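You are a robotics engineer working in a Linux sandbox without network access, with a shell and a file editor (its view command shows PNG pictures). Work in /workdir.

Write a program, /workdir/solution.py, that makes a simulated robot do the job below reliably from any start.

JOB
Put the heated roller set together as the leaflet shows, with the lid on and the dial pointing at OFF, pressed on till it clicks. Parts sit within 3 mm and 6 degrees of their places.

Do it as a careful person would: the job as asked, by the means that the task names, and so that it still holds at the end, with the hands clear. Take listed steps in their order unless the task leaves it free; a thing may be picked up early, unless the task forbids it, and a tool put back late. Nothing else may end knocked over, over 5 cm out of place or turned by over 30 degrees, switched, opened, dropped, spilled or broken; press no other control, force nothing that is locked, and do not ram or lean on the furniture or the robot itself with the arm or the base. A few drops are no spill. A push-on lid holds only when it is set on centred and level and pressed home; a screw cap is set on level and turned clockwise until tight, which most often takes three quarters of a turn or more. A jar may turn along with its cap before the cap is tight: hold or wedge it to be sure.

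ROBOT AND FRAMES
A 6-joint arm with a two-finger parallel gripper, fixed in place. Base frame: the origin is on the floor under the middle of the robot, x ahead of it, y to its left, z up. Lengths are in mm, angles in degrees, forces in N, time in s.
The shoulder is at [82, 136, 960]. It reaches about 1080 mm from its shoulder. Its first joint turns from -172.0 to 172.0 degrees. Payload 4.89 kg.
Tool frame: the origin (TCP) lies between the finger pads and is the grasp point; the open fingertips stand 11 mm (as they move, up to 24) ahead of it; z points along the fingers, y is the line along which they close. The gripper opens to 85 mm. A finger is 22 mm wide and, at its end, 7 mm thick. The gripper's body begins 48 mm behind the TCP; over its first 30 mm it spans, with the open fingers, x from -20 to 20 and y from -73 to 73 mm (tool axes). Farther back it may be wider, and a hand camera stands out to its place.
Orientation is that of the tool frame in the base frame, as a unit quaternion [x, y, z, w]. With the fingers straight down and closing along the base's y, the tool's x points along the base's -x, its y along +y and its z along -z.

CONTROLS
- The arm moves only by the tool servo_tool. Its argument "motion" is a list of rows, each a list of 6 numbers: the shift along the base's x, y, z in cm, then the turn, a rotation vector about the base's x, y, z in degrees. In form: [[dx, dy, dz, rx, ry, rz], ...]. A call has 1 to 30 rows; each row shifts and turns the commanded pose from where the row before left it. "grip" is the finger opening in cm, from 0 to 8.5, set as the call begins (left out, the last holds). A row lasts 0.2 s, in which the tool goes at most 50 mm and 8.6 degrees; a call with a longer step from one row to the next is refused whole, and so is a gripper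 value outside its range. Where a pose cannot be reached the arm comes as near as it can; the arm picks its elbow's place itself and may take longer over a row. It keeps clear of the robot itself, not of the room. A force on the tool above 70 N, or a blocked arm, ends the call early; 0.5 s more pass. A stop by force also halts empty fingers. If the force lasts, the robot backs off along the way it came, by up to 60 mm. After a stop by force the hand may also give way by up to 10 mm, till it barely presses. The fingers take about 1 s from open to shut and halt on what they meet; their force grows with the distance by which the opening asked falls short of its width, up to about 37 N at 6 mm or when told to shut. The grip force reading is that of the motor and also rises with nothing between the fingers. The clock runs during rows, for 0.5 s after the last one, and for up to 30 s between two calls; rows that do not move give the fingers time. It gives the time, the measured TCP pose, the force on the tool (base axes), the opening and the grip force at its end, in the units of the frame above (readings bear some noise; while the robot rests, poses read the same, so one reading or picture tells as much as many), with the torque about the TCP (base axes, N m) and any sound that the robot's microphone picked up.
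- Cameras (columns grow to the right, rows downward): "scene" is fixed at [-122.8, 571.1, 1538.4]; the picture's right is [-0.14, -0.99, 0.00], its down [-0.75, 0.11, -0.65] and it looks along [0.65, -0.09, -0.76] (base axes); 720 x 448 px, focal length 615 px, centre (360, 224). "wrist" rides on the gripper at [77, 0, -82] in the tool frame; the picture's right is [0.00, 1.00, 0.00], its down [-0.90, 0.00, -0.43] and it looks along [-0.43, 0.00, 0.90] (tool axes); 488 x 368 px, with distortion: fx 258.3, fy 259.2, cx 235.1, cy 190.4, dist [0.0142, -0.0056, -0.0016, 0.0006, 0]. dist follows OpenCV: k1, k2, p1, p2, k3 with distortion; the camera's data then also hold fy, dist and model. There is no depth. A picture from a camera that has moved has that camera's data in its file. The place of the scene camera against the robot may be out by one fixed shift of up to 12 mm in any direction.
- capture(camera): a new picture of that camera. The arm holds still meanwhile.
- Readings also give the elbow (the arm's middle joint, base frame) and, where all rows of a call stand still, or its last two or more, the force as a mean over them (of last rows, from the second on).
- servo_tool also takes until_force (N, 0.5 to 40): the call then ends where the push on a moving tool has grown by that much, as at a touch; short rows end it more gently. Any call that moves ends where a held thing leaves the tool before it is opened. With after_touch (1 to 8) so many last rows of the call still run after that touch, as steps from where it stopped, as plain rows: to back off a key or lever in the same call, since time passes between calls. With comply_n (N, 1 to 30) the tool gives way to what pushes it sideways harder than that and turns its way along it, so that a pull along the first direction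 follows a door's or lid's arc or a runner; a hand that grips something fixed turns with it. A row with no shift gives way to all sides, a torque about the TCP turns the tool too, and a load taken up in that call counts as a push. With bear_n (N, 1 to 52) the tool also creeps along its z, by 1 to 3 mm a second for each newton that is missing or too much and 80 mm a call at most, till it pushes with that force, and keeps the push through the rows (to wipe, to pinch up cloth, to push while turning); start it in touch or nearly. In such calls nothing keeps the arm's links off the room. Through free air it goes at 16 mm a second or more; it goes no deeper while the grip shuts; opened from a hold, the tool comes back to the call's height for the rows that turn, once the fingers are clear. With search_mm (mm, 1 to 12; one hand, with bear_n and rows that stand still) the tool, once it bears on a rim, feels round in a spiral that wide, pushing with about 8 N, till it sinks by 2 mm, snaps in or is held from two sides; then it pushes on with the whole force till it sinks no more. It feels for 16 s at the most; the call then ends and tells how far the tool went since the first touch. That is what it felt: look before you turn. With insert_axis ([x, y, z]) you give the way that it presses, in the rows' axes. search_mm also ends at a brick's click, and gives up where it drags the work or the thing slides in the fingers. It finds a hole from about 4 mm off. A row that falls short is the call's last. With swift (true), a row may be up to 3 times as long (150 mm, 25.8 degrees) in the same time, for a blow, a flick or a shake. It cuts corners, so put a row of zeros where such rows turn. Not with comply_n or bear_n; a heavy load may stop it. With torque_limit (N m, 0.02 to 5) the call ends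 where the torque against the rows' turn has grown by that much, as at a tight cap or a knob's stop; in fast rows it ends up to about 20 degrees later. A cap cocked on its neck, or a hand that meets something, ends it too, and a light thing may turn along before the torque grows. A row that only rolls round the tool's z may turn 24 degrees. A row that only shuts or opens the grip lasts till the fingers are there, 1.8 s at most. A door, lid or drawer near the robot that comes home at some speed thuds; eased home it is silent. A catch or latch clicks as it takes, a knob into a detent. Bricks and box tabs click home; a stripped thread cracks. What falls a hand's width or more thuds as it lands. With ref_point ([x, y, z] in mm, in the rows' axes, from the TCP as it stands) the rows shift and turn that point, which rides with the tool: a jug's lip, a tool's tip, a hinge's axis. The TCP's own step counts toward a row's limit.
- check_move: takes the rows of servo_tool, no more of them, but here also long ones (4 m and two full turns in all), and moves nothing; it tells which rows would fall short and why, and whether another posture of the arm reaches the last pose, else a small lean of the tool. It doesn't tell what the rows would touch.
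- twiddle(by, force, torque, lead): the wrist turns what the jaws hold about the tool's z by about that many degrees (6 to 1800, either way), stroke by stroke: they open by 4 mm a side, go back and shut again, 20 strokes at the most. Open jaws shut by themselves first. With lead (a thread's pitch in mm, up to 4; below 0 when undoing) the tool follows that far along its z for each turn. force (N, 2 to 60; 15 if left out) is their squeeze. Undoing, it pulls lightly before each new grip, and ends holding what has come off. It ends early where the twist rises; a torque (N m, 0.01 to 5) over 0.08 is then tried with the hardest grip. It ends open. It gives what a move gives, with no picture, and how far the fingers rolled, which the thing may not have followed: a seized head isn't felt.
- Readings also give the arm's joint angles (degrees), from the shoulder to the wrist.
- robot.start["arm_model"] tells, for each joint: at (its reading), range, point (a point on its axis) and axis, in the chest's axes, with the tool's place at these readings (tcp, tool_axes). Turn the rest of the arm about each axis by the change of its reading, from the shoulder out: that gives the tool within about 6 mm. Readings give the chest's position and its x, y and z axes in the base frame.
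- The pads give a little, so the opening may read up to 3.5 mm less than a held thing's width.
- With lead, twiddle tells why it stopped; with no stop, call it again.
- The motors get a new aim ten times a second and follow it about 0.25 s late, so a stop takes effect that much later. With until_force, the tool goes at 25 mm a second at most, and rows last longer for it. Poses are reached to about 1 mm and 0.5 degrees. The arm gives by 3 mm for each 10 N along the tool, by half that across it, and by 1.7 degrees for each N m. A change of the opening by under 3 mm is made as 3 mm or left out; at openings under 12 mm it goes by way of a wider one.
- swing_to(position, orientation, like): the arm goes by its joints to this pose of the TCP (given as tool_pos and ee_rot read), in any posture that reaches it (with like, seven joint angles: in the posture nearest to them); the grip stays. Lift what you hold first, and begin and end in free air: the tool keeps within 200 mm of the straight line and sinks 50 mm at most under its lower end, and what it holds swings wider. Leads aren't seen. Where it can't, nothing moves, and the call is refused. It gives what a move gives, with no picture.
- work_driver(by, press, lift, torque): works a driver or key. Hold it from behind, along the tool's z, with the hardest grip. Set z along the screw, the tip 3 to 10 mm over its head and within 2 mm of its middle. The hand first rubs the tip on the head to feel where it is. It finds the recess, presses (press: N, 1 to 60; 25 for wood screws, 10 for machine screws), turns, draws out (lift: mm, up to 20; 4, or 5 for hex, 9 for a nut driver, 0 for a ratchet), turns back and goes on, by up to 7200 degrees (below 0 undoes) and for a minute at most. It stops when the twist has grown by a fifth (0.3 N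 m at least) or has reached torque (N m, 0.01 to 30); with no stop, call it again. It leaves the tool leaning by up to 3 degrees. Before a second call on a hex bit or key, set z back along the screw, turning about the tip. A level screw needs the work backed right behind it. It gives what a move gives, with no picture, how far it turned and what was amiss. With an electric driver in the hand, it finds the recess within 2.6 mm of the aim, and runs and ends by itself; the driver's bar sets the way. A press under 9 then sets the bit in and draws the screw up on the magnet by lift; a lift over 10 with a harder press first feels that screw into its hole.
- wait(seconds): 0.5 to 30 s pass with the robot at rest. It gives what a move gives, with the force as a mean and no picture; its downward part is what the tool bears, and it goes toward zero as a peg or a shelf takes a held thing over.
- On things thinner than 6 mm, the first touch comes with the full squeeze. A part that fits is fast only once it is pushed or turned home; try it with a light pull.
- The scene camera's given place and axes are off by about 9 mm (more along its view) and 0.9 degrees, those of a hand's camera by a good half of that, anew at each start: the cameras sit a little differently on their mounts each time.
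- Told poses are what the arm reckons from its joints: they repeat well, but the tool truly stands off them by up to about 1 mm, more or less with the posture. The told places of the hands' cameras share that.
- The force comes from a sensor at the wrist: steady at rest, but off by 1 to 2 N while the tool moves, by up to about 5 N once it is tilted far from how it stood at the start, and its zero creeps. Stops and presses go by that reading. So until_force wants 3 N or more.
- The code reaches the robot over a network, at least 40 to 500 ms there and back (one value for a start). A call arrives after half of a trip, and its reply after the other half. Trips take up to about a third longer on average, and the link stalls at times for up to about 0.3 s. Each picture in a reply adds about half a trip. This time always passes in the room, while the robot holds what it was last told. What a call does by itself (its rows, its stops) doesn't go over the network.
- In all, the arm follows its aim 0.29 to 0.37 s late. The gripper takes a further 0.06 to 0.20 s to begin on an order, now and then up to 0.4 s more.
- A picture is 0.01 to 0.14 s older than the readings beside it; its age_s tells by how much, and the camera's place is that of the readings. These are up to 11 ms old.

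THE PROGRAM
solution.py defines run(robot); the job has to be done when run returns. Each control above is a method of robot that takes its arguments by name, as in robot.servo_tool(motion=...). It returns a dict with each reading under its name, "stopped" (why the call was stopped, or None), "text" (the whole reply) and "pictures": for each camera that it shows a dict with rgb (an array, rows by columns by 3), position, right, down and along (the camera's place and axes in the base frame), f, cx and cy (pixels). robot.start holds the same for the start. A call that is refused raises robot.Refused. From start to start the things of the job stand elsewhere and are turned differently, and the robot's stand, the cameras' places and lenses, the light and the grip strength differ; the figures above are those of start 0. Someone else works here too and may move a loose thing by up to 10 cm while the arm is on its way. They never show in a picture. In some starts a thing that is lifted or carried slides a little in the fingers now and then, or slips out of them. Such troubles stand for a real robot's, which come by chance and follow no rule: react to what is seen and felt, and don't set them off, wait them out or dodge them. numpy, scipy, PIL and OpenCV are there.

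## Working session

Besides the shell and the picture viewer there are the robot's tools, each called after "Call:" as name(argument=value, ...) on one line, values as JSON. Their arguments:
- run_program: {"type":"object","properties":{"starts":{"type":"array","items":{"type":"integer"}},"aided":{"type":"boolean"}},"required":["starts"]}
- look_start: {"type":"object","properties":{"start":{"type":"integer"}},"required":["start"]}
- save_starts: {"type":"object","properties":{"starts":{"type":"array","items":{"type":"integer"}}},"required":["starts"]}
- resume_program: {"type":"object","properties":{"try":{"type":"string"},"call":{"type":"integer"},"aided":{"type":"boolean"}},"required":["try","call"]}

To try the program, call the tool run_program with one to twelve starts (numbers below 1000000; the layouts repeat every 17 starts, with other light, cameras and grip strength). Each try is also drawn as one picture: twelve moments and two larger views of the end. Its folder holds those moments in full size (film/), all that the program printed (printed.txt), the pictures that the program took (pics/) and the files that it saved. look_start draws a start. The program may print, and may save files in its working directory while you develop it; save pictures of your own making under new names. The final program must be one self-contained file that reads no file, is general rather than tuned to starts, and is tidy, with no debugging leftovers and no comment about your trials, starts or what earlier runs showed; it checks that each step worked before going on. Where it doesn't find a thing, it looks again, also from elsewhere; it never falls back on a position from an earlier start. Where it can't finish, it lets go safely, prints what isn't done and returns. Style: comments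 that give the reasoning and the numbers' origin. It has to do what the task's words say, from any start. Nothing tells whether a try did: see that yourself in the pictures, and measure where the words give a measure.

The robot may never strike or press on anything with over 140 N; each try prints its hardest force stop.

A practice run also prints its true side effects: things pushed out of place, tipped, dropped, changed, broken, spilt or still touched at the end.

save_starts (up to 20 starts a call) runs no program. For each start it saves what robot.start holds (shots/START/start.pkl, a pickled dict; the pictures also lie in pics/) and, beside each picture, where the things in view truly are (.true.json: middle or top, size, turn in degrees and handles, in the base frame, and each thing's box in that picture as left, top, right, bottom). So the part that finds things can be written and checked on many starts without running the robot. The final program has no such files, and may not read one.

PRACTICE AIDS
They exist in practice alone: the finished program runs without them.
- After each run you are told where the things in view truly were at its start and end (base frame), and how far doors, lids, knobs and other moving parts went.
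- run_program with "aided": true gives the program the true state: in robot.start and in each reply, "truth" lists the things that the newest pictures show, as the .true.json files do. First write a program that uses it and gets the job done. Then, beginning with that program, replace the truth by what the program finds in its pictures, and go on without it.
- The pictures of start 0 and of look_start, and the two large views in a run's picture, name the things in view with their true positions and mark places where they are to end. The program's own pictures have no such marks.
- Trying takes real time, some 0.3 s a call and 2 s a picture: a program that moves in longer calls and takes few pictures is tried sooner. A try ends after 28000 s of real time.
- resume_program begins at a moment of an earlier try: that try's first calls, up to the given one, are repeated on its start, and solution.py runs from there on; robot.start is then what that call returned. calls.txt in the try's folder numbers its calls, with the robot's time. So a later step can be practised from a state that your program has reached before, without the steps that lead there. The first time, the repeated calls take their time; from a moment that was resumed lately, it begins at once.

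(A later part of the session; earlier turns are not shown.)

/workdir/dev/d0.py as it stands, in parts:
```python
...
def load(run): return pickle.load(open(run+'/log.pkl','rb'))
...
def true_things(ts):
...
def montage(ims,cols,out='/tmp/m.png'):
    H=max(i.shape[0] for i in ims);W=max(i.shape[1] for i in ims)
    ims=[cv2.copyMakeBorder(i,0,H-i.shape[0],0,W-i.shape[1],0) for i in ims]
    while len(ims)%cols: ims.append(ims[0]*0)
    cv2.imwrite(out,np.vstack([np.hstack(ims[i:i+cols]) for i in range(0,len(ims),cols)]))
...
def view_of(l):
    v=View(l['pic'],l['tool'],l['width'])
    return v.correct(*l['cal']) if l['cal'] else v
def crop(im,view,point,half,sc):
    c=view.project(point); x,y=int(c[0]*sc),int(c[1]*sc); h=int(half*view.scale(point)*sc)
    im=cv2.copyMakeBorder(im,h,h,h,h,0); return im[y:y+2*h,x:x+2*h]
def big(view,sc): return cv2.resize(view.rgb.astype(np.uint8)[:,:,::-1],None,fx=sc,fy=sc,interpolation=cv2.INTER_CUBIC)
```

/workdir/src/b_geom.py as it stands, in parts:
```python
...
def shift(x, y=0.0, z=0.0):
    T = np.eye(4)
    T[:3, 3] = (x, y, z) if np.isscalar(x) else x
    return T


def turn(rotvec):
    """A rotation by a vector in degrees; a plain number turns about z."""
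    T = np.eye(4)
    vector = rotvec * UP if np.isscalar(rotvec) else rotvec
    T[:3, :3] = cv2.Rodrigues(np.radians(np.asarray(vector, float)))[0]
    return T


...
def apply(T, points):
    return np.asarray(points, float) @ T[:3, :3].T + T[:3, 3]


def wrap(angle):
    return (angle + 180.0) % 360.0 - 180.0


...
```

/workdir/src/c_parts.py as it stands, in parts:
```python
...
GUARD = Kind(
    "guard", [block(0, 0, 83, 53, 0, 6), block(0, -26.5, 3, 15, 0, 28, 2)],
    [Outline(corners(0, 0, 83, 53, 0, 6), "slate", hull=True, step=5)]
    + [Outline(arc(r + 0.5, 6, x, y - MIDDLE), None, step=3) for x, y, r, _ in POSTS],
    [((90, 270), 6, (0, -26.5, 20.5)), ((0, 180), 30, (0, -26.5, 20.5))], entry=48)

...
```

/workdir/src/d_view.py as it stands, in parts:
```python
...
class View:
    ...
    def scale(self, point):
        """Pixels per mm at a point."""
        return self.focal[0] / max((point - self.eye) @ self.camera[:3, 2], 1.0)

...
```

View /tmp/m.png

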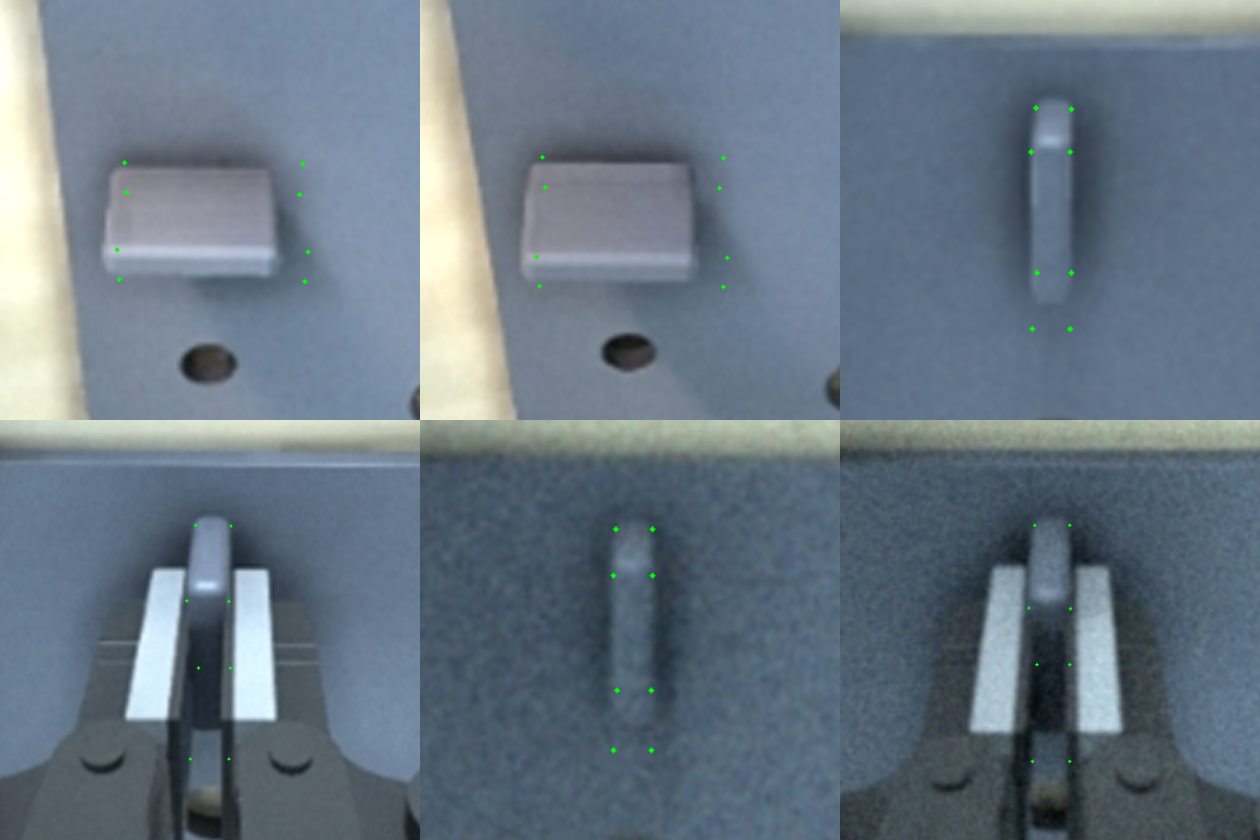

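```bash
cd /workdir && sed -i 's/block(0, -26.5, 3, 15, 0, 28, 2)/block(0, -30, 3, 14, 0, 28, 2)/; s/\[((90, 270), 6, (0, -26.5, 20.5)), ((0, 180), 30, (0, -26.5, 20.5))\]/[((90, 270), 6, (0, -27, 20.5)), ((0, 180), 28, (0, -30, 20.5))]/' src/c_parts.py && grep -n "\-30" src/c_parts.py; cat > /tmp/a.py <<'E'
exec(open('/workdir/dev/d0.py').read())
L=load(sys.argv[1])['log']
last=None
for i,l in enumerate(L):
    tr=l['truth'] or []
    b=[t for t in tr if 'base' in t['name']]
    if not b: continue
    b=b[0]; B=shift(*b['centre'][:2],0)@turn(b['yaw'])
    s=[]
    for t in tr:
        if ('clamp' in t['name'] or 'dial' in t['name']) and t['centre'][2]>780:
            p=apply(inv(B),t['centre'])
            s.append((round(p[1]/50),round(p[0]/20),'%s(%.0f,%.0f,%.0f)y%.0f t%d'%(t['name'][0],*p,wrap(t['yaw']-b['yaw']),t['tilt'])))
    s=' '.join(x[2] for x in sorted(s))
    if s: print(i,l['call'],l['name'][:22],b['centre'][:2],b['yaw'],s)
E
python /tmp/a.py runs/013_start2 | cut -c1-230
```

```text
145:    "guard", [block(0, 0, 83, 53, 0, 6), block(0, -30, 3, 14, 0, 28, 2)],
148:    [((90, 270), 6, (0, -27, 20.5)), ((0, 180), 28, (0, -30, 20.5))], entry=48)
26 123 medium clamp put [807.0, 188.0] -86.0 m(-1,48,873)y-2 t0
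27 130 medium clamp seated [807.0, 188.0] -86.0 m(-1,48,806)y-2 t0
28 134 large clamp take [807.0, 188.0] -86.0 m(-1,48,806)y-2 t0
29 141 large clamp hold [807.0, 188.0] -86.0 m(-1,48,806)y-2 t0
30 145 large clamp put [807.0, 188.0] -86.0 l(-54,49,873)y2 t0 m(-1,48,806)y-2 t0
31 152 large clamp seated [807.0, 188.0] -86.0 l(-54,49,806)y2 t0 m(-1,48,806)y-2 t0
32 156 large clamp take [807.0, 188.0] -86.0 l(-54,49,806)y2 t0 m(-1,48,806)y-2 t0
33 163 large clamp hold [807.0, 188.0] -86.0 l(-54,49,806)y2 t0 m(-1,48,806)y-2 t0
34 167 large clamp put [807.0, 188.0] -86.0 l(-54,49,806)y2 t0 m(-1,48,806)y-2 t0 l(54,49,873)y-1 t0
35 174 large clamp seated [807.0, 188.0] -86.0 l(-54,49,806)y2 t0 m(-1,48,806)y-2 t0 l(54,48,806)y-1 t0
36 178 small roller take [807.0, 188.0] -86.0 l(-54,49,806)y2 t0 m(-1,48,806)y-2 t0 l(54,48,806)y-1 t0
37 185 small roller hold [807.0, 188.0] -86.0 l(-54,49,806)y2 t0 m(-1,48,806)y-2 t0 l(54,48,806)y-1 t0
38 189 small roller put [807.0, 188.0] -86.0 l(-54,49,806)y2 t0 m(-1,48,806)y-2 t0 l(54,48,806)y-1 t0
39 196 small roller seated [807.0, 188.0] -86.0 l(-54,49,806)y2 t0 m(-1,48,806)y-2 t0 l(54,48,806)y-1 t0
40 200 small roller take [807.0, 188.0] -86.0 l(-54,49,806)y2 t0 m(-1,48,806)y-2 t0 l(54,48,806)y-1 t0
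41 207 small roller hold [807.0, 188.0] -86.0 l(-54,49,806)y2 t0 m(-1,48,806)y-2 t0 l(54,48,806)y-1 t0
42 211 small roller put [807.0, 188.0] -86.0 l(-54,49,806)y2 t0 m(-1,48,806)y-2 t0 l(54,48,806)y-1 t0
43 218 small roller seated [807.0, 188.0] -86.0 l(-54,49,806)y2 t0 m(-1,48,806)y-2 t0 l(54,48,806)y-1 t0
44 222 small clamp take [807.0, 188.0] -86.0 l(-54,49,806)y2 t0 m(-1,48,806)y-2 t0 l(54,48,806)y-1 t0
45 229 small clamp hold [807.0, 188.0] -86.0 l(-54,49,806)y2 t0 m(-1,48,806)y-2 t0 l(54,48,806)y-1 t0
46 233 small clamp put [807.0, 188.0] -86.0 s(-44,-6,873)y-2 t0 l(-54,49,806)y2 t0 m(-1,48,806)y-2 t0 l(54,48,806)y-1 t0
47 240 small clamp seated [807.0, 188.0] -86.0 s(-44,-6,806)y-2 t0 l(-54,49,806)y2 t0 m(-1,48,806)y-2 t0 l(54,48,806)y-1 t0
48 244 small clamp take [807.0, 188.0] -86.0 s(-44,-6,806)y-2 t0 l(-54,49,806)y2 t0 m(-1,48,806)y-2 t0 l(54,48,806)y-1 t0
49 255 small clamp take [807.0, 188.0] -86.0 s(-44,-6,806)y-2 t0 l(-54,49,806)y2 t0 m(-1,48,806)y-2 t0 l(54,48,806)y-1 t0
50 259 small clamp look_at [807.0, 188.0] -86.0 s(-44,-6,806)y-2 t0 l(-54,49,806)y2 t0 m(-1,48,806)y-2 t0 l(54,48,806)y-1 t0
51 263 small clamp take [807.0, 188.0] -86.0 s(-44,-6,806)y-2 t0 l(-54,49,806)y2 t0 m(-1,48,806)y-2 t0 l(54,48,806)y-1 t0
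52 270 small clamp hold [807.0, 188.0] -86.0 s(-44,-6,806)y-2 t0 l(-54,49,806)y2 t0 m(-1,48,806)y-2 t0 l(54,48,806)y-1 t0
53 274 small clamp put [807.0, 188.0] -86.0 s(-44,-6,806)y-2 t0 s(45,-7,874)y20 t0 l(-54,49,806)y2 t0 m(-1,48,806)y-2 t0 l(54,48,806)y-1 t0
54 281 small clamp seated [807.0, 188.0] -86.0 s(-44,-6,806)y-2 t0 s(44,-6,806)y19 t0 l(-54,49,806)y2 t0 m(-1,48,806)y-2 t0 l(54,48,806)y-1 t0
55 285 small clamp take [807.0, 188.0] -86.0 s(-44,-6,806)y-2 t0 s(44,-6,806)y19 t0 l(-54,49,806)y2 t0 m(-1,48,806)y-2 t0 l(54,48,806)y-1 t0
56 292 small clamp hold [807.0, 188.0] -86.0 s(-44,-6,806)y-2 t0 s(45,-5,806)y22 t0 l(-54,49,806)y2 t0 m(-1,48,806)y-2 t0 l(54,48,806)y-1 t0
57 296 small clamp put [807.0, 188.0] -86.0 s(-44,-6,806)y-2 t0 s(44,-5,874)y-1 t0 l(-54,49,806)y2 t0 m(-1,48,806)y-2 t0 l(54,48,806)y-1 t0
58 303 small clamp seated [807.0, 188.0] -86.0 s(-44,-6,806)y-2 t0 s(45,-5,806)y-1 t0 l(-54,49,806)y2 t0 m(-1,48,806)y-2 t0 l(54,48,806)y-1 t0
59 307 dial take [807.0, 188.0] -86.0 s(-44,-6,806)y-2 t0 s(45,-5,806)y-1 t0 l(-54,49,806)y2 t0 m(-1,48,806)y-2 t0 l(54,48,806)y-1 t0
60 314 dial hold [807.0, 188.0] -86.0 s(-44,-6,806)y-2 t0 s(45,-5,806)y-1 t0 l(-54,49,806)y2 t0 m(-1,48,806)y-2 t0 l(54,48,806)y-1 t0
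61 318 dial put [807.0, 188.0] -86.0 p(23,-62,861)y-6 t1 s(-44,-6,806)y-2 t0 s(45,-5,806)y-1 t0 l(-54,49,806)y2 t0 m(-1,48,806)y-2 t0 l(54,48,806)y-1 t0
62 320 dial put [807.0, 188.0] -86.0 p(23,-60,806)y-6 t2 s(-44,-6,806)y-2 t0 s(45,-5,806)y-1 t0 l(-54,49,806)y2 t0 m(-1,48,806)y-2 t0 l(54,48,806)y-1 t0
63 329 dial seated [807.0, 188.0] -86.0 p(21,-62,788)y-7 t0 s(-44,-6,806)y-2 t0 s(45,-5,806)y-1 t0 l(-54,49,806)y2 t0 m(-1,48,806)y-2 t0 l(54,48,806)y-1 t0
64 333 dial take [807.0, 188.0] -86.0 p(21,-62,788)y-7 t0 s(-44,-6,806)y-2 t0 s(45,-5,806)y-1 t0 l(-54,49,806)y2 t0 m(-1,48,806)y-2 t0 l(54,48,806)y-1 t0
65 340 dial hold [807.0, 188.0] -86.0 p(21,-62,788)y-7 t0 s(-44,-6,806)y-2 t0 s(45,-5,806)y-1 t0 l(-54,49,806)y2 t0 m(-1,48,806)y-2 t0 l(54,48,806)y-1 t0
66 344 dial put [807.0, 188.0] -86.0 p(23,-62,864)y2 t0 s(-44,-6,806)y-2 t0 s(45,-5,806)y-1 t0 l(-54,49,806)y2 t0 m(-1,48,806)y-2 t0 l(54,48,806)y-1 t0
67 346 dial put [807.0, 188.0] -86.0 p(23,-61,806)y2 t0 s(-44,-6,806)y-2 t0 s(45,-5,806)y-1 t0 l(-54,49,806)y2 t0 m(-1,48,806)y-2 t0 l(54,48,806)y-1 t0
68 355 dial seated [807.0, 188.0] -86.0 p(22,-61,788)y-3 t0 s(-44,-6,806)y-2 t0 s(45,-5,806)y-1 t0 l(-54,49,806)y2 t0 m(-1,48,806)y-2 t0 l(54,48,806)y-1 t0
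69 368 dial seated [807.0, 188.0] -86.0 p(21,-62,787)y-3 t0 s(-44,-6,806)y-2 t0 s(45,-5,806)y-1 t0 l(-54,49,806)y2 t0 m(-1,48,806)y-2 t0 l(54,49,806)y-1 t0
70 372 dial take [807.0, 188.0] -86.0 p(21,-62,787)y-3 t0 s(-44,-6,806)y-2 t0 s(45,-5,806)y-1 t0 l(-54,49,806)y2 t0 m(-1,48,806)y-2 t0 l(54,49,806)y-1 t0
71 379 dial hold [807.0, 188.0] -86.0 p(21,-62,787)y-3 t0 s(-44,-6,806)y-2 t0 s(45,-5,806)y-1 t0 l(-54,49,806)y2 t0 m(-1,48,806)y-2 t0 l(54,49,806)y-1 t0
72 383 dial put [783.0, 186.0] -87.0 p(22,-36,864)y2 t23 s(-44,-4,806)y-13 t0 s(45,-5,806)y-17 t0 l(-55,48,806)y-6 t0 m(1,50,806)y-8 t0 l(55,48,806)y16 t0
73 386 dial look_at [783.0, 186.0] -87.0 s(-44,-4,806)y-13 t0 p(-2,21,981)y-37 t23 s(45,-5,806)y-17 t0 l(-55,48,806)y-6 t0 m(1,50,806)y-8 t0 l(55,48,806)y16 t0
74 388 dial look_at [783.0, 186.0] -87.0 s(-44,-4,806)y-13 t0 p(2,22,981)y62 t23 s(45,-5,806)y-17 t0 l(-55,48,806)y-6 t0 m(1,50,806)y-8 t0 l(55,48,806)y16 t0
75 392 dial put [783.0, 186.0] -87.0 p(22,-61,806)y1 t22 s(-44,-4,806)y-13 t0 s(45,-5,806)y-17 t0 l(-55,48,806)y-6 t0 m(1,50,806)y-8 t0 l(55,48,806)y16 t0
76 401 dial seated [783.0, 186.0] -87.0 p(21,-60,788)y0 t0 s(-44,-4,806)y-13 t0 s(45,-5,806)y-17 t0 l(-55,48,806)y-6 t0 m(1,50,806)y-8 t0 l(55,48,806)y16 t0
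77 415 dial seated [783.0, 186.0] -87.0 p(21,-61,787)y0 t0 s(-44,-4,806)y-13 t0 s(45,-5,806)y-17 t0 l(-55,48,806)y-6 t0 m(1,50,806)y-8 t0 l(55,48,806)y16 t0
78 419 lid take [783.0, 186.0] -87.0 p(21,-61,787)y0 t0 s(-44,-4,806)y-13 t0 s(45,-5,806)y-17 t0 l(-55,48,806)y-6 t0 m(1,50,806)y-8 t0 l(55,48,806)y16 t0
79 423 lid look_at [783.0, 186.0] -87.0 p(21,-61,787)y0 t0 s(-44,-4,806)y-13 t0 s(45,-5,806)y-17 t0 l(-55,48,806)y-6 t0 m(1,50,806)y-8 t0 l(55,48,806)y16 t0
80 427 lid take [783.0, 186.0] -87.0 p(21,-61,787)y0 t0 s(-44,-4,806)y-13 t0 s(45,-5,806)y-17 t0 l(-55,48,806)y-6 t0 m(1,50,806)y-8 t0 l(55,48,806)y16 t0
81 433 lid hold [783.0, 186.0] -87.0 p(21,-61,787)y0 t0 s(-44,-4,806)y-13 t0 s(45,-5,806)y-17 t0 l(-55,48,806)y-6 t0 m(1,50,806)y-8 t0 l(55,48,806)y16 t0
82 437 lid put [783.0, 186.0] -87.0 p(21,-61,787)y0 t0 s(-44,-4,806)y-13 t0 s(45,-5,806)y-17 t0 l(-55,48,806)y-6 t0 m(1,50,806)y-8 t0 l(55,48,806)y16 t0
83 444 lid seated [783.0, 186.0] -87.0 p(21,-61,787)y0 t0 s(-43,-4,806)y-13 t0 s(45,-5,806)y-17 t0 l(-55,48,806)y-6 t0 m(1,50,806)y-8 t0 l(55,48,806)y16 t0
```

```bash
cd /workdir && cat > /tmp/a.py <<'E'
exec(open('/workdir/dev/d0.py').read())
ims=[]
for run,idx in (('runs/013_start2',[32,33,34,35,51,52,53,54,59,60,62,63]),('runs/013_start0',None)):
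    L=load(run)['log']
    if idx is None:
        idx=[i for i,l in enumerate(L) if l['step'] in (5,10,11)]
        print([(i,L[i]['name']) for i in idx]); idx=idx[:12]
    for i in idx:
        l=L[i]; v=view_of(l)
        kind=STEPS[l['step']][0]
        c=[t for t in true_things(l['truth']) if t.kind is kind]
        g=min(c,key=lambda t:norm((t.place-v.tool[:3,3])[:2]))
        sc=4; im=big(v,sc)
        im=cv2.convertScaleAbs(im,alpha=1.4)
        im=cv2.resize(crop(im,v,apply(g.pose,kind.middle),32,sc),(320,320))
        cv2.putText(im,'%d %s %.1f'%(i,l['name'],v.scale(g.place)),(3,14),0,.5,(0,0,255),1); ims.append(im)
montage(ims,4)
E
python /tmp/a.py
```

```text
[(28, 'large clamp take'), (29, 'large clamp hold'), (30, 'large clamp put'), (31, 'large clamp seated'), (56, 'small clamp take'), (57, 'small clamp hold'), (58, 'small clamp put'), (59, 'small clamp seated'), (60, 'small clamp take'), (61, 'small clamp hold'), (62, 'small clamp put'), (63, 'small clamp seated'), (64, 'small clamp take'), (65, 'small clamp hold'), (66, 'small clamp put'), (67, 'small clamp seated'), (68, 'dial take'), (69, 'dial hold'), (70, 'dial put'), (71, 'dial put'), (72, 'dial seated'), (73, 'dial seated')]
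```

View /tmp/m.png

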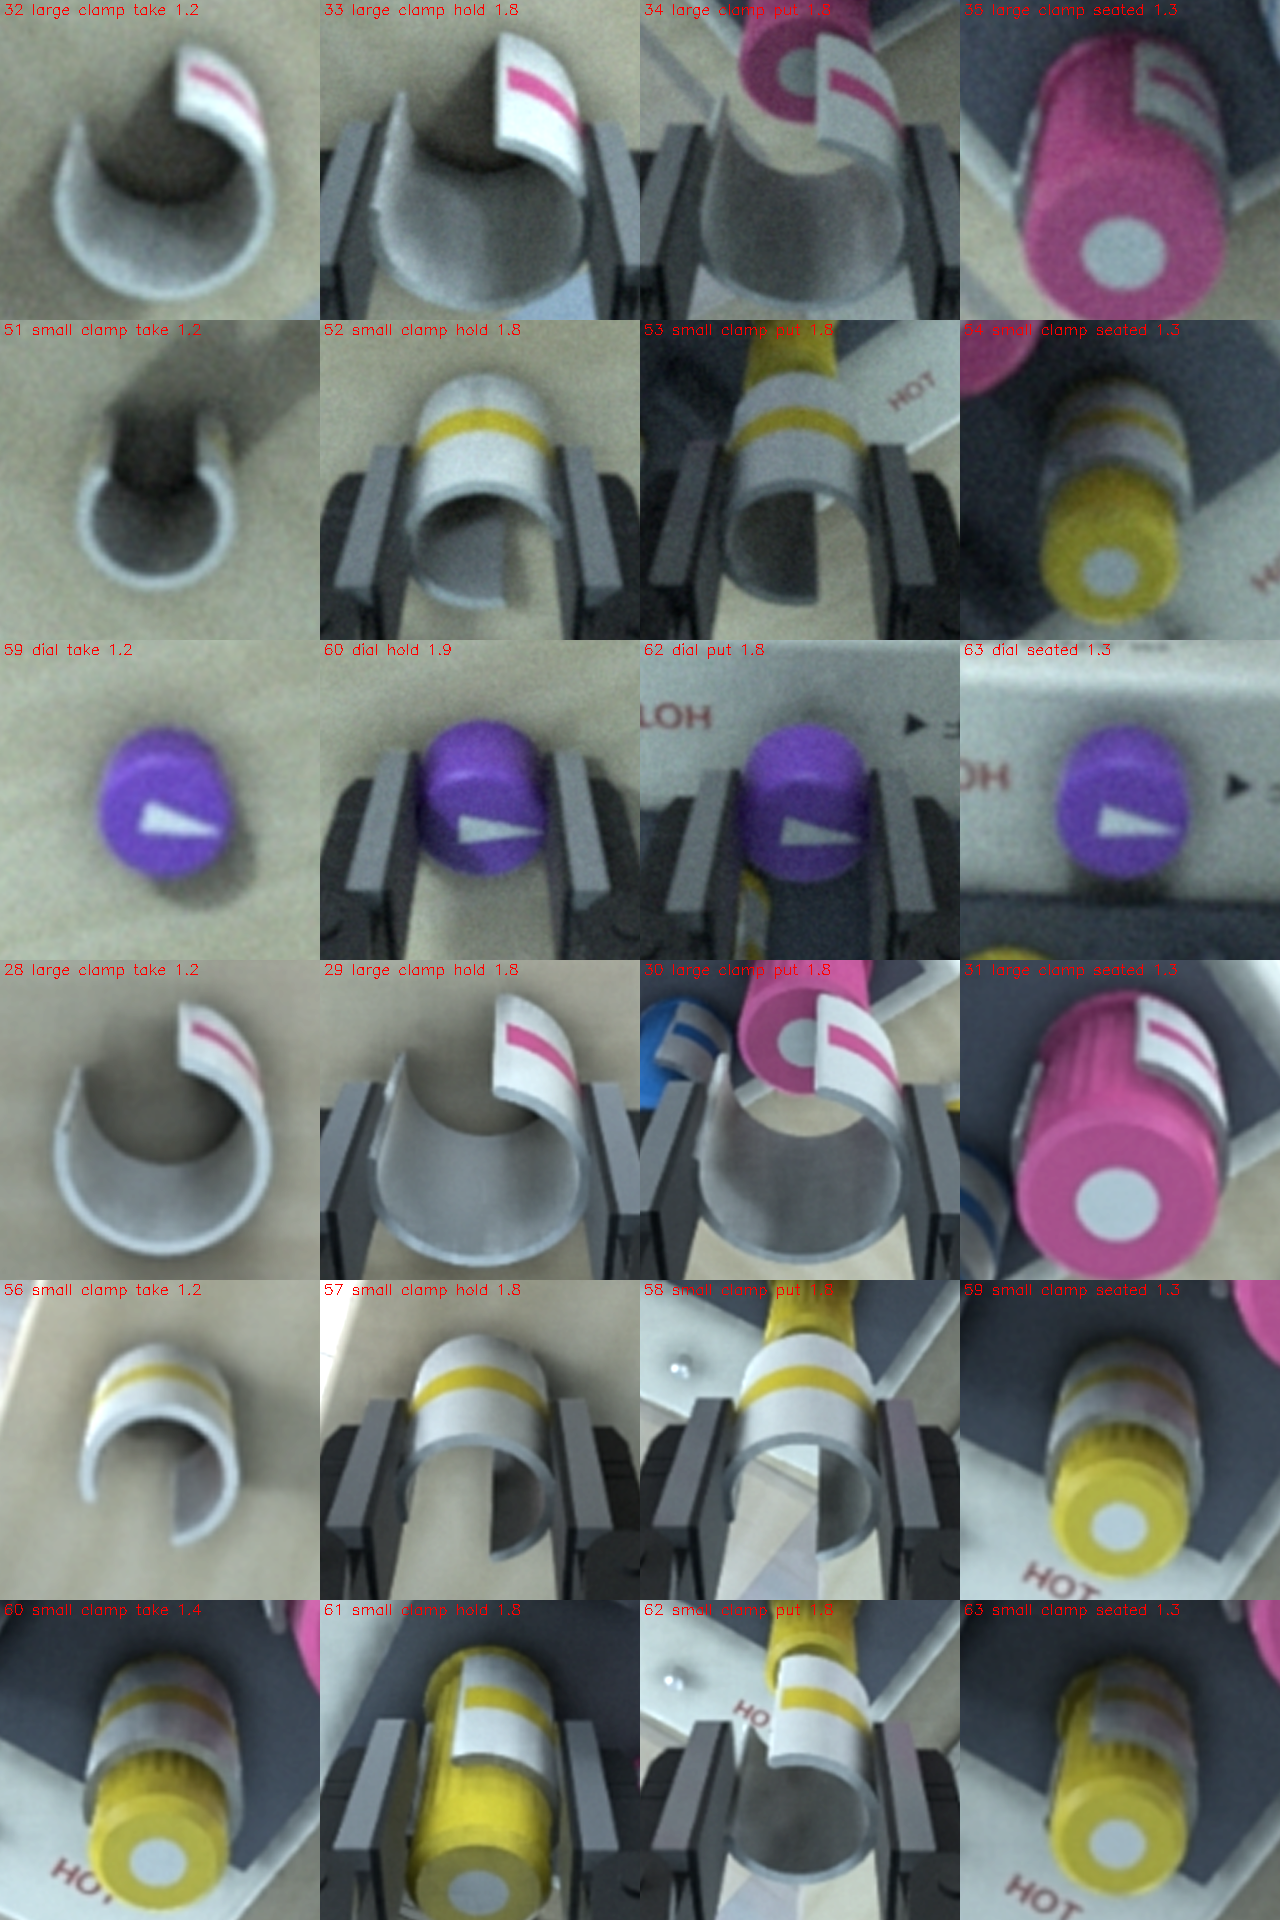

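```bash
cd /workdir && for r in runs/013_start{0,2,4,5}; do echo == $r; awk '/^STEP/{step=$2" "$3" "$4} /    grip /{print step, $0}' $r/notes.txt | sed 's/  */ /g' | cut -c1-150; done
```

```text
== runs/013_start0
0 guard #19 grip same err [-0.2 -0.4 0.1] yaw -0.5 truetilt 0
1 medium roller grip same err [ 0.3 0.7 -0.2] yaw 68.4 truetilt 0
2 large roller grip same err [ 0.7 0.6 -0.6] yaw 172.7 truetilt 0
3 large roller grip same err [0.3 0.7 0.1] yaw -109.4 truetilt 0
4 medium clamp grip same err [ 0.2 -0. -0.3] yaw -1.4 truetilt 0
5 large clamp grip same err [-0.6 0.1 -0.7] yaw 1.6 truetilt 0
6 large clamp grip same err [-0.5 0.2 -0.4] yaw -3.1 truetilt 0
6 large clamp grip same err [-4.3 2. 0.2] yaw 104.8 truetilt 0
6 large clamp grip same err [-0. 0.1 -0.9] yaw -1.2 truetilt 0
7 small roller grip SLID foot [ 0.2 0.1 -2.6] rot [-0.1 0.7 0. ] err [-0.3 0.2 -1.1] yaw 137.3 truetilt 0
8 small roller grip same err [-0.3 0.1 -0.6] yaw -144.2 truetilt 0
9 small clamp grip same err [-0. 0.3 -0. ] yaw -1.2 truetilt 0
10 small clamp grip same err [-0. 0.5 -0.3] yaw 1.0 truetilt 0
10 small clamp grip same err [-2.3 1.1 0.1] yaw 84.6 truetilt 0
10 small clamp grip SLID foot [-0.6 -0.3 -1.2] rot [ 0.2 -1.7 0.1] err [ 0.8 -0.9 0.7] yaw 2.4 truetilt 0
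11 dial #349 grip same err [ 0.3 0.4 -0.5] yaw -0.4 truetilt 0
11 dial #349 grip same err [-0.6 0.5 -0.3] yaw -0.4 truetilt 0
12 lid #386 grip same err [ 0.5 -0.2 -0.5] yaw -0.1 truetilt 0
== runs/013_start2
0 guard #19 grip same err [0.4 0.5 0.7] yaw -0.1 truetilt 0
1 medium roller grip same err [-0.3 0. 0.8] yaw 149.5 truetilt 0
2 large roller grip same err [-0.2 0.2 1.1] yaw 117.2 truetilt 2
3 large roller grip same err [-0.3 0.3 1. ] yaw -50.7 truetilt 0
4 medium clamp grip same err [-0. 0.1 0.5] yaw 2.6 truetilt 0
5 large clamp grip same err [-0.6 0.2 1. ] yaw -2.0 truetilt 0
6 large clamp grip same err [0.4 0.6 0.4] yaw 1.3 truetilt 0
7 small roller grip same err [-0.3 0.8 0.5] yaw -170.6 truetilt 0
8 small roller grip same err [-0.2 0.3 0.5] yaw -149.7 truetilt 0
9 small clamp grip same err [0.3 0.5 0.7] yaw 2.1 truetilt 0
10 small clamp grip same err [ 0.9 -0.4 0.4] yaw -19.7 truetilt 0
10 small clamp grip same err [-0.2 0.2 0.4] yaw 0.9 truetilt 0
11 dial #303 grip SLID foot [1.4 0.1 2.4] rot [0. 1.7 0. ] err [-0.7 0.8 1.9] yaw 6.2 truetilt 1
11 dial #303 grip same err [-1.2 0.9 2.1] yaw 6.2 truetilt 2
11 dial #303 grip same err [0.4 0.9 0.2] yaw -1.7 truetilt 0
11 dial #303 grip same err [-0.3 0.8 1. ] yaw -1.7 truetilt 0
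11 dial #303 grip SLID foot [ 0.3 0.3 -1.5] rot [ 0. 1.7 -0. ] err [-0. 0.7 1.7] yaw -0.7 truetilt 23
11 dial #303 grip SLID foot [ 1.8 -0.2 1.1] rot [ 0. 14.3 0. ] err [0.7 1.2 0.5] yaw -0.5 truetilt 22
12 lid #415 grip same err [0.2 1.3 1. ] yaw 179.8 truetilt 1
== runs/013_start4
0 guard #32 grip SLID foot [0.9 0.3 2. ] rot [-0. 3.1 -0. ] err [-0.1 -0.1 -0.5] yaw -0.4 truetilt 3
1 medium roller grip same err [0.8 0.4 0.3] yaw -76.4 truetilt 0
2 large roller grip same err [ 0.3 0.3 -0.7] yaw -5.6 truetilt 0
3 large roller grip same err [ 0.7 0. -0.7] yaw -79.3 truetilt 0
4 medium clamp grip SLID foot [ 1.7 -0.4 -0.9] rot [-0. 0.9 -0.1] err [ 0.4 0.7 -0.2] yaw -5.3 truetilt 1
4 medium clamp grip SLID foot [ 0.2 0.1 -1.4] rot [ 0. -0.8 -0. ] err [-2.9 1.8 0.8] yaw 96.8 truetilt 0
4 medium clamp grip SLID foot [ 0.1 -0.1 -1.4] rot [ 0.1 -1.1 0.1] err [ 0.9 -1.4 0.5] yaw 0.3 truetilt 0
5 large clamp grip same err [ 0.4 -0.4 0.1] yaw 1.7 truetilt 0
6 large clamp grip same err [ 0.2 -0.1 0.1] yaw -2.5 truetilt 0
7 small roller grip same err [ 0.7 -0.1 0.2] yaw 21.4 truetilt 0
8 small roller grip same err [ 0.7 -0.5 -0. ] yaw -2.1 truetilt 0
9 small clamp grip same err [ 0.3 -0.3 0. ] yaw 1.3 truetilt 0
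10 small clamp grip same err [ 0.5 -0.8 -0.7] yaw -1.0 truetilt 0
10 small clamp grip same err [-0.3 -0.1 0.6] yaw 3.7 truetilt 0
11 dial #360 grip same err [-0.1 -0.6 -0.5] yaw 0.8 truetilt 0
11 dial #360 grip same err [-0. 0.1 -0.8] yaw 0.8 truetilt 0
12 lid #397 grip same err [ 0.8 -0.5 -0.8] yaw 179.8 truetilt 0
== runs/013_start5
0 guard #19 grip same err [ 0.4 -0.2 -0.2] yaw 0.2 truetilt 0
1 medium roller grip same err [ 0.4 -0.4 0.4] yaw -169.9 truetilt 0
2 large roller grip SLID foot [ 0. -0. -3.3] rot [-0. 0.5 0. ] err [ 0.8 -0. -0.3] yaw -25.8 truetilt 0
3 large roller grip same err [-0.1 0.4 -0.3] yaw -101.5 truetilt 0
4 medium clamp grip same err [-0. 0.3 0.6] yaw 1.0 truetilt 0
5 large clamp grip same err [ 0.9 -0. 0.8] yaw -2.0 truetilt 0
6 large clamp grip same err [-0.1 -0.7 0. ] yaw -0.8 truetilt 0
7 small roller grip same err [ 0.4 -0.2 -1.7] yaw -133.0 truetilt 0
8 small roller grip same err [-0.2 -0.2 0. ] yaw -47.0 truetilt 0
9 small clamp grip SLID foot [ 2.2 -0.2 -2.2] rot [-0.1 1.5 -0.1] err [ 0.4 -0.5 -0.1] yaw -4.0 truetilt 1
10 small clamp grip same err [ 1. -0.4 -0.2] yaw -0.8 truetilt 0
11 dial #262 grip same err [-0.2 0. 0.8] yaw 0.2 truetilt 0
11 dial #262 grip same err [0.8 0.1 0.5] yaw 0.2 truetilt 0
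12 lid #300 grip same err [-0.1 0.1 0.9] yaw -179.8 truetilt 0
```

```bash
cd /workdir && cat > /tmp/a.py <<'E'
exec(open('/workdir/dev/d0.py').read())
ims=[]
for run,steps in (('runs/013_start5',[2,7,9]),('runs/013_start0',[7]),('runs/013_start4',[4]),('runs/013_start2',[11])):
    L=load(run)['log']
    for s in steps:
        idx=[i for i,l in enumerate(L) if l['step']==s and l['name'].split()[-1] in('hold','put')][:2]
        pair=[]
        for i in idx:
            l=L[i]; v=view_of(l); kind=STEPS[s][0]
            g=min([t for t in true_things(l['truth']) if t.kind is kind],key=lambda t:norm((t.place-v.tool[:3,3])[:2]))
            print(run,s,l['name'],'w',l['width'],'true in tool',(inv(v.tool)@g.pose)[:3,3],'told',(inv(l['tool'])@g.pose)[:3,3],'lag',l['tool'][:3,3]-l['goal'][:3,3])
            im=cv2.convertScaleAbs(big(v,3),alpha=1.3)[300:750,480:930]; pair.append(im)
        a,b=[cv2.cvtColor(p,cv2.COLOR_BGR2GRAY) for p in pair]
        ims+=[cv2.resize(x,(330,330)) for x in (*pair,np.dstack([a,b,b]))]
montage(ims,6)
E
python /tmp/a.py; sed -n '/^STEP 2/,/^STEP 3/p' runs/013_start5/notes.txt | cut -c1-200
```

```text
runs/013_start5 2 large roller hold w 33.6 true in tool [ 0.68 -0.64 58.01] told [ 0.58 -0.65 57.8 ] lag [-0.06  1.1   0.65]
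runs/013_start5 2 large roller put w 33.6 true in tool [ 0.61  0.54 54.18] told [ 0.49  0.48 54.3 ] lag [-0.01 -0.25  0.18]
runs/013_start5 7 small roller hold w 22.8 true in tool [ 0.35  0.04 57.99] told [ 0.64 -0.09 58.  ] lag [-0.06  0.88  0.05]
runs/013_start5 7 small roller put w 22.8 true in tool [ 0.42  0.19 56.03] told [ 0.31  0.22 55.7 ] lag [-0.1   0.34 -0.28]
runs/013_start5 9 small clamp hold w 28.8 true in tool [-1.21 -0.09 41.5 ] told [-1.2  -0.28 41.3 ] lag [0.62 1.01 0.71]
runs/013_start5 9 small clamp put w 28.8 true in tool [ 0.62  0.23 40.06] told [ 0.75  0.07 39.8 ] lag [0.37 0.14 0.2 ]
runs/013_start0 7 small roller hold w 22.9 true in tool [ 0.97 -0.49 58.59] told [ 1.14 -0.44 58.5 ] lag [ 1.45 -0.11  0.86]
runs/013_start0 7 small roller put w 22.9 true in tool [ 0.46 -0.7  56.04] told [ 0.63 -0.76 55.8 ] lag [ 0.88 -0.03  0.09]
runs/013_start4 4 medium clamp hold w 33.9 true in tool [ 0.11  0.64 40.65] told [ 0.22  0.57 40.9 ] lag [0.6  0.22 1.25]
runs/013_start4 4 medium clamp put w 33.6 true in tool [ 1.94  0.34 39.91] told [ 1.94  0.77 39.99] lag [ 0.23 -0.29  1.04]
runs/013_start2 11 dial hold w 25.9 true in tool [-0.82 -0.29 29.29] told [-0.63 -0.68 29.4 ] lag [0.39 0.08 1.26]
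runs/013_start2 11 dial put w 25.5 true in tool [ 0.61 -0.67 33.5 ] told [ 0.79 -1.05 33.39] lag [ 0.13 -0.21  0.85]
STEP 2 large roller #63 t144
    plan cost 5 w 34 spin 100 lean 0 roll -0 spare 415 
  pic 16 #67 t151 take<f<do_step lag [-0.1  0.4 -0.2]
    examine large roller 0.94 (377.3 401.8 740.2 y115.6 t0.0) moved [-0.2  0.  -0. ] -1.2 err [ 0.3 -0.2  0.2] yaw -24.4 truetilt 0
    measure small roller 0.98 (495.0 319.3 740.2 y144.2 t0.0) moved [-0.6  0.  -0. ] 0.9 err [-1.   0.3  0.2] yaw -137.8 truetilt 0
    measure dial None (565.7 376.5 740.2 y110.6 t0.0) moved [0. 0. 0.] 0.0 err [-0.3 -0.5  0.7] yaw -3.4 truetilt 0
    measure medium clamp 0.89 (497.7 396.0 740.2 y12.7 t0.0) moved [-0.6  0.1  0. ] 2.6 err [-0.8  0.3  0.2] yaw 5.7 truetilt 0
    measure small clamp 0.86 (333.5 471.0 740.2 y177.0 t0.0) moved [-0.1 -0.4  0. ] 1.3 err [ 0.4 -0.1  0.2] yaw -0.0 truetilt 0
    plan cost 5 w 34 spin 100 lean 0 roll 1 spare 415 
  pic 17 #74 t165 hold<take<f lag [-0.1  1.1  0.7]
    measure large roller 0.81 (376.9 402.6 740.2 y114.8 t0.0) moved [ 0.1  0.1 -0. ] -0.9 err [-0.1  0.6  0.2] yaw -25.2 truetilt 0
    inhand 0.91 foot [-0.6 -0.1  1.5] rot [-0.   0.8  0. ] H [ 0.4 -0.1 57.8] w 33.6
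  take -> True
  pic 18 #78 t173 put<f<do_step lag [-0.  -0.2  0.2]
    inhand 0.81 foot [-0.5 -0.1 -1.8] rot [-0.   1.2  0. ] H [ 0.4 -0.1 57.8] w 33.6
    inhand 0.84 foot [-3.  -0.1 -1. ] rot [-0.  -0.6  0. ] H [ 0.4 -0.1 57.8] w 33.6
    grip SLID foot [ 0.  -0.  -3.3] rot [-0.   0.5  0. ] err [ 0.8 -0.  -0.3] yaw -25.8 truetilt 0
    measure base 0.94 (460.0 592.2 739.9 y-60.7 t0.0) moved [ 0.4 -0.1  0.1] 0.0 err [-0.   0.2 -0.1] yaw 0.3 truetilt 0
    #80 t180 [474.2, 662.5, 838.3] F [0.6, 0.3, 0.2] w 33.6 {'until_force': 6.0} ['stopped in row 16: TOUCH']
  put -> True
  pic 19 #85 t188 seated<f<do_step lag [ 0.1  0.2 -0. ]
    measure base 0.97 (459.8 592.1 739.7 y-60.7 t0.0) moved [-0.2 -0.1 -0.2] 0.0 err [-0.2  0.1 -0.3] yaw 0.3 truetilt 0
    measure large roller 1.0 (474.0 662.0 783.7 y140.1 t0.0) moved [-0.1 -0.3  0. ] 1.1 err [-0.  -0.  -0.3] yaw -23.9 truetilt 0
  seated -> True
STEP 3 large roller #85 t188
```

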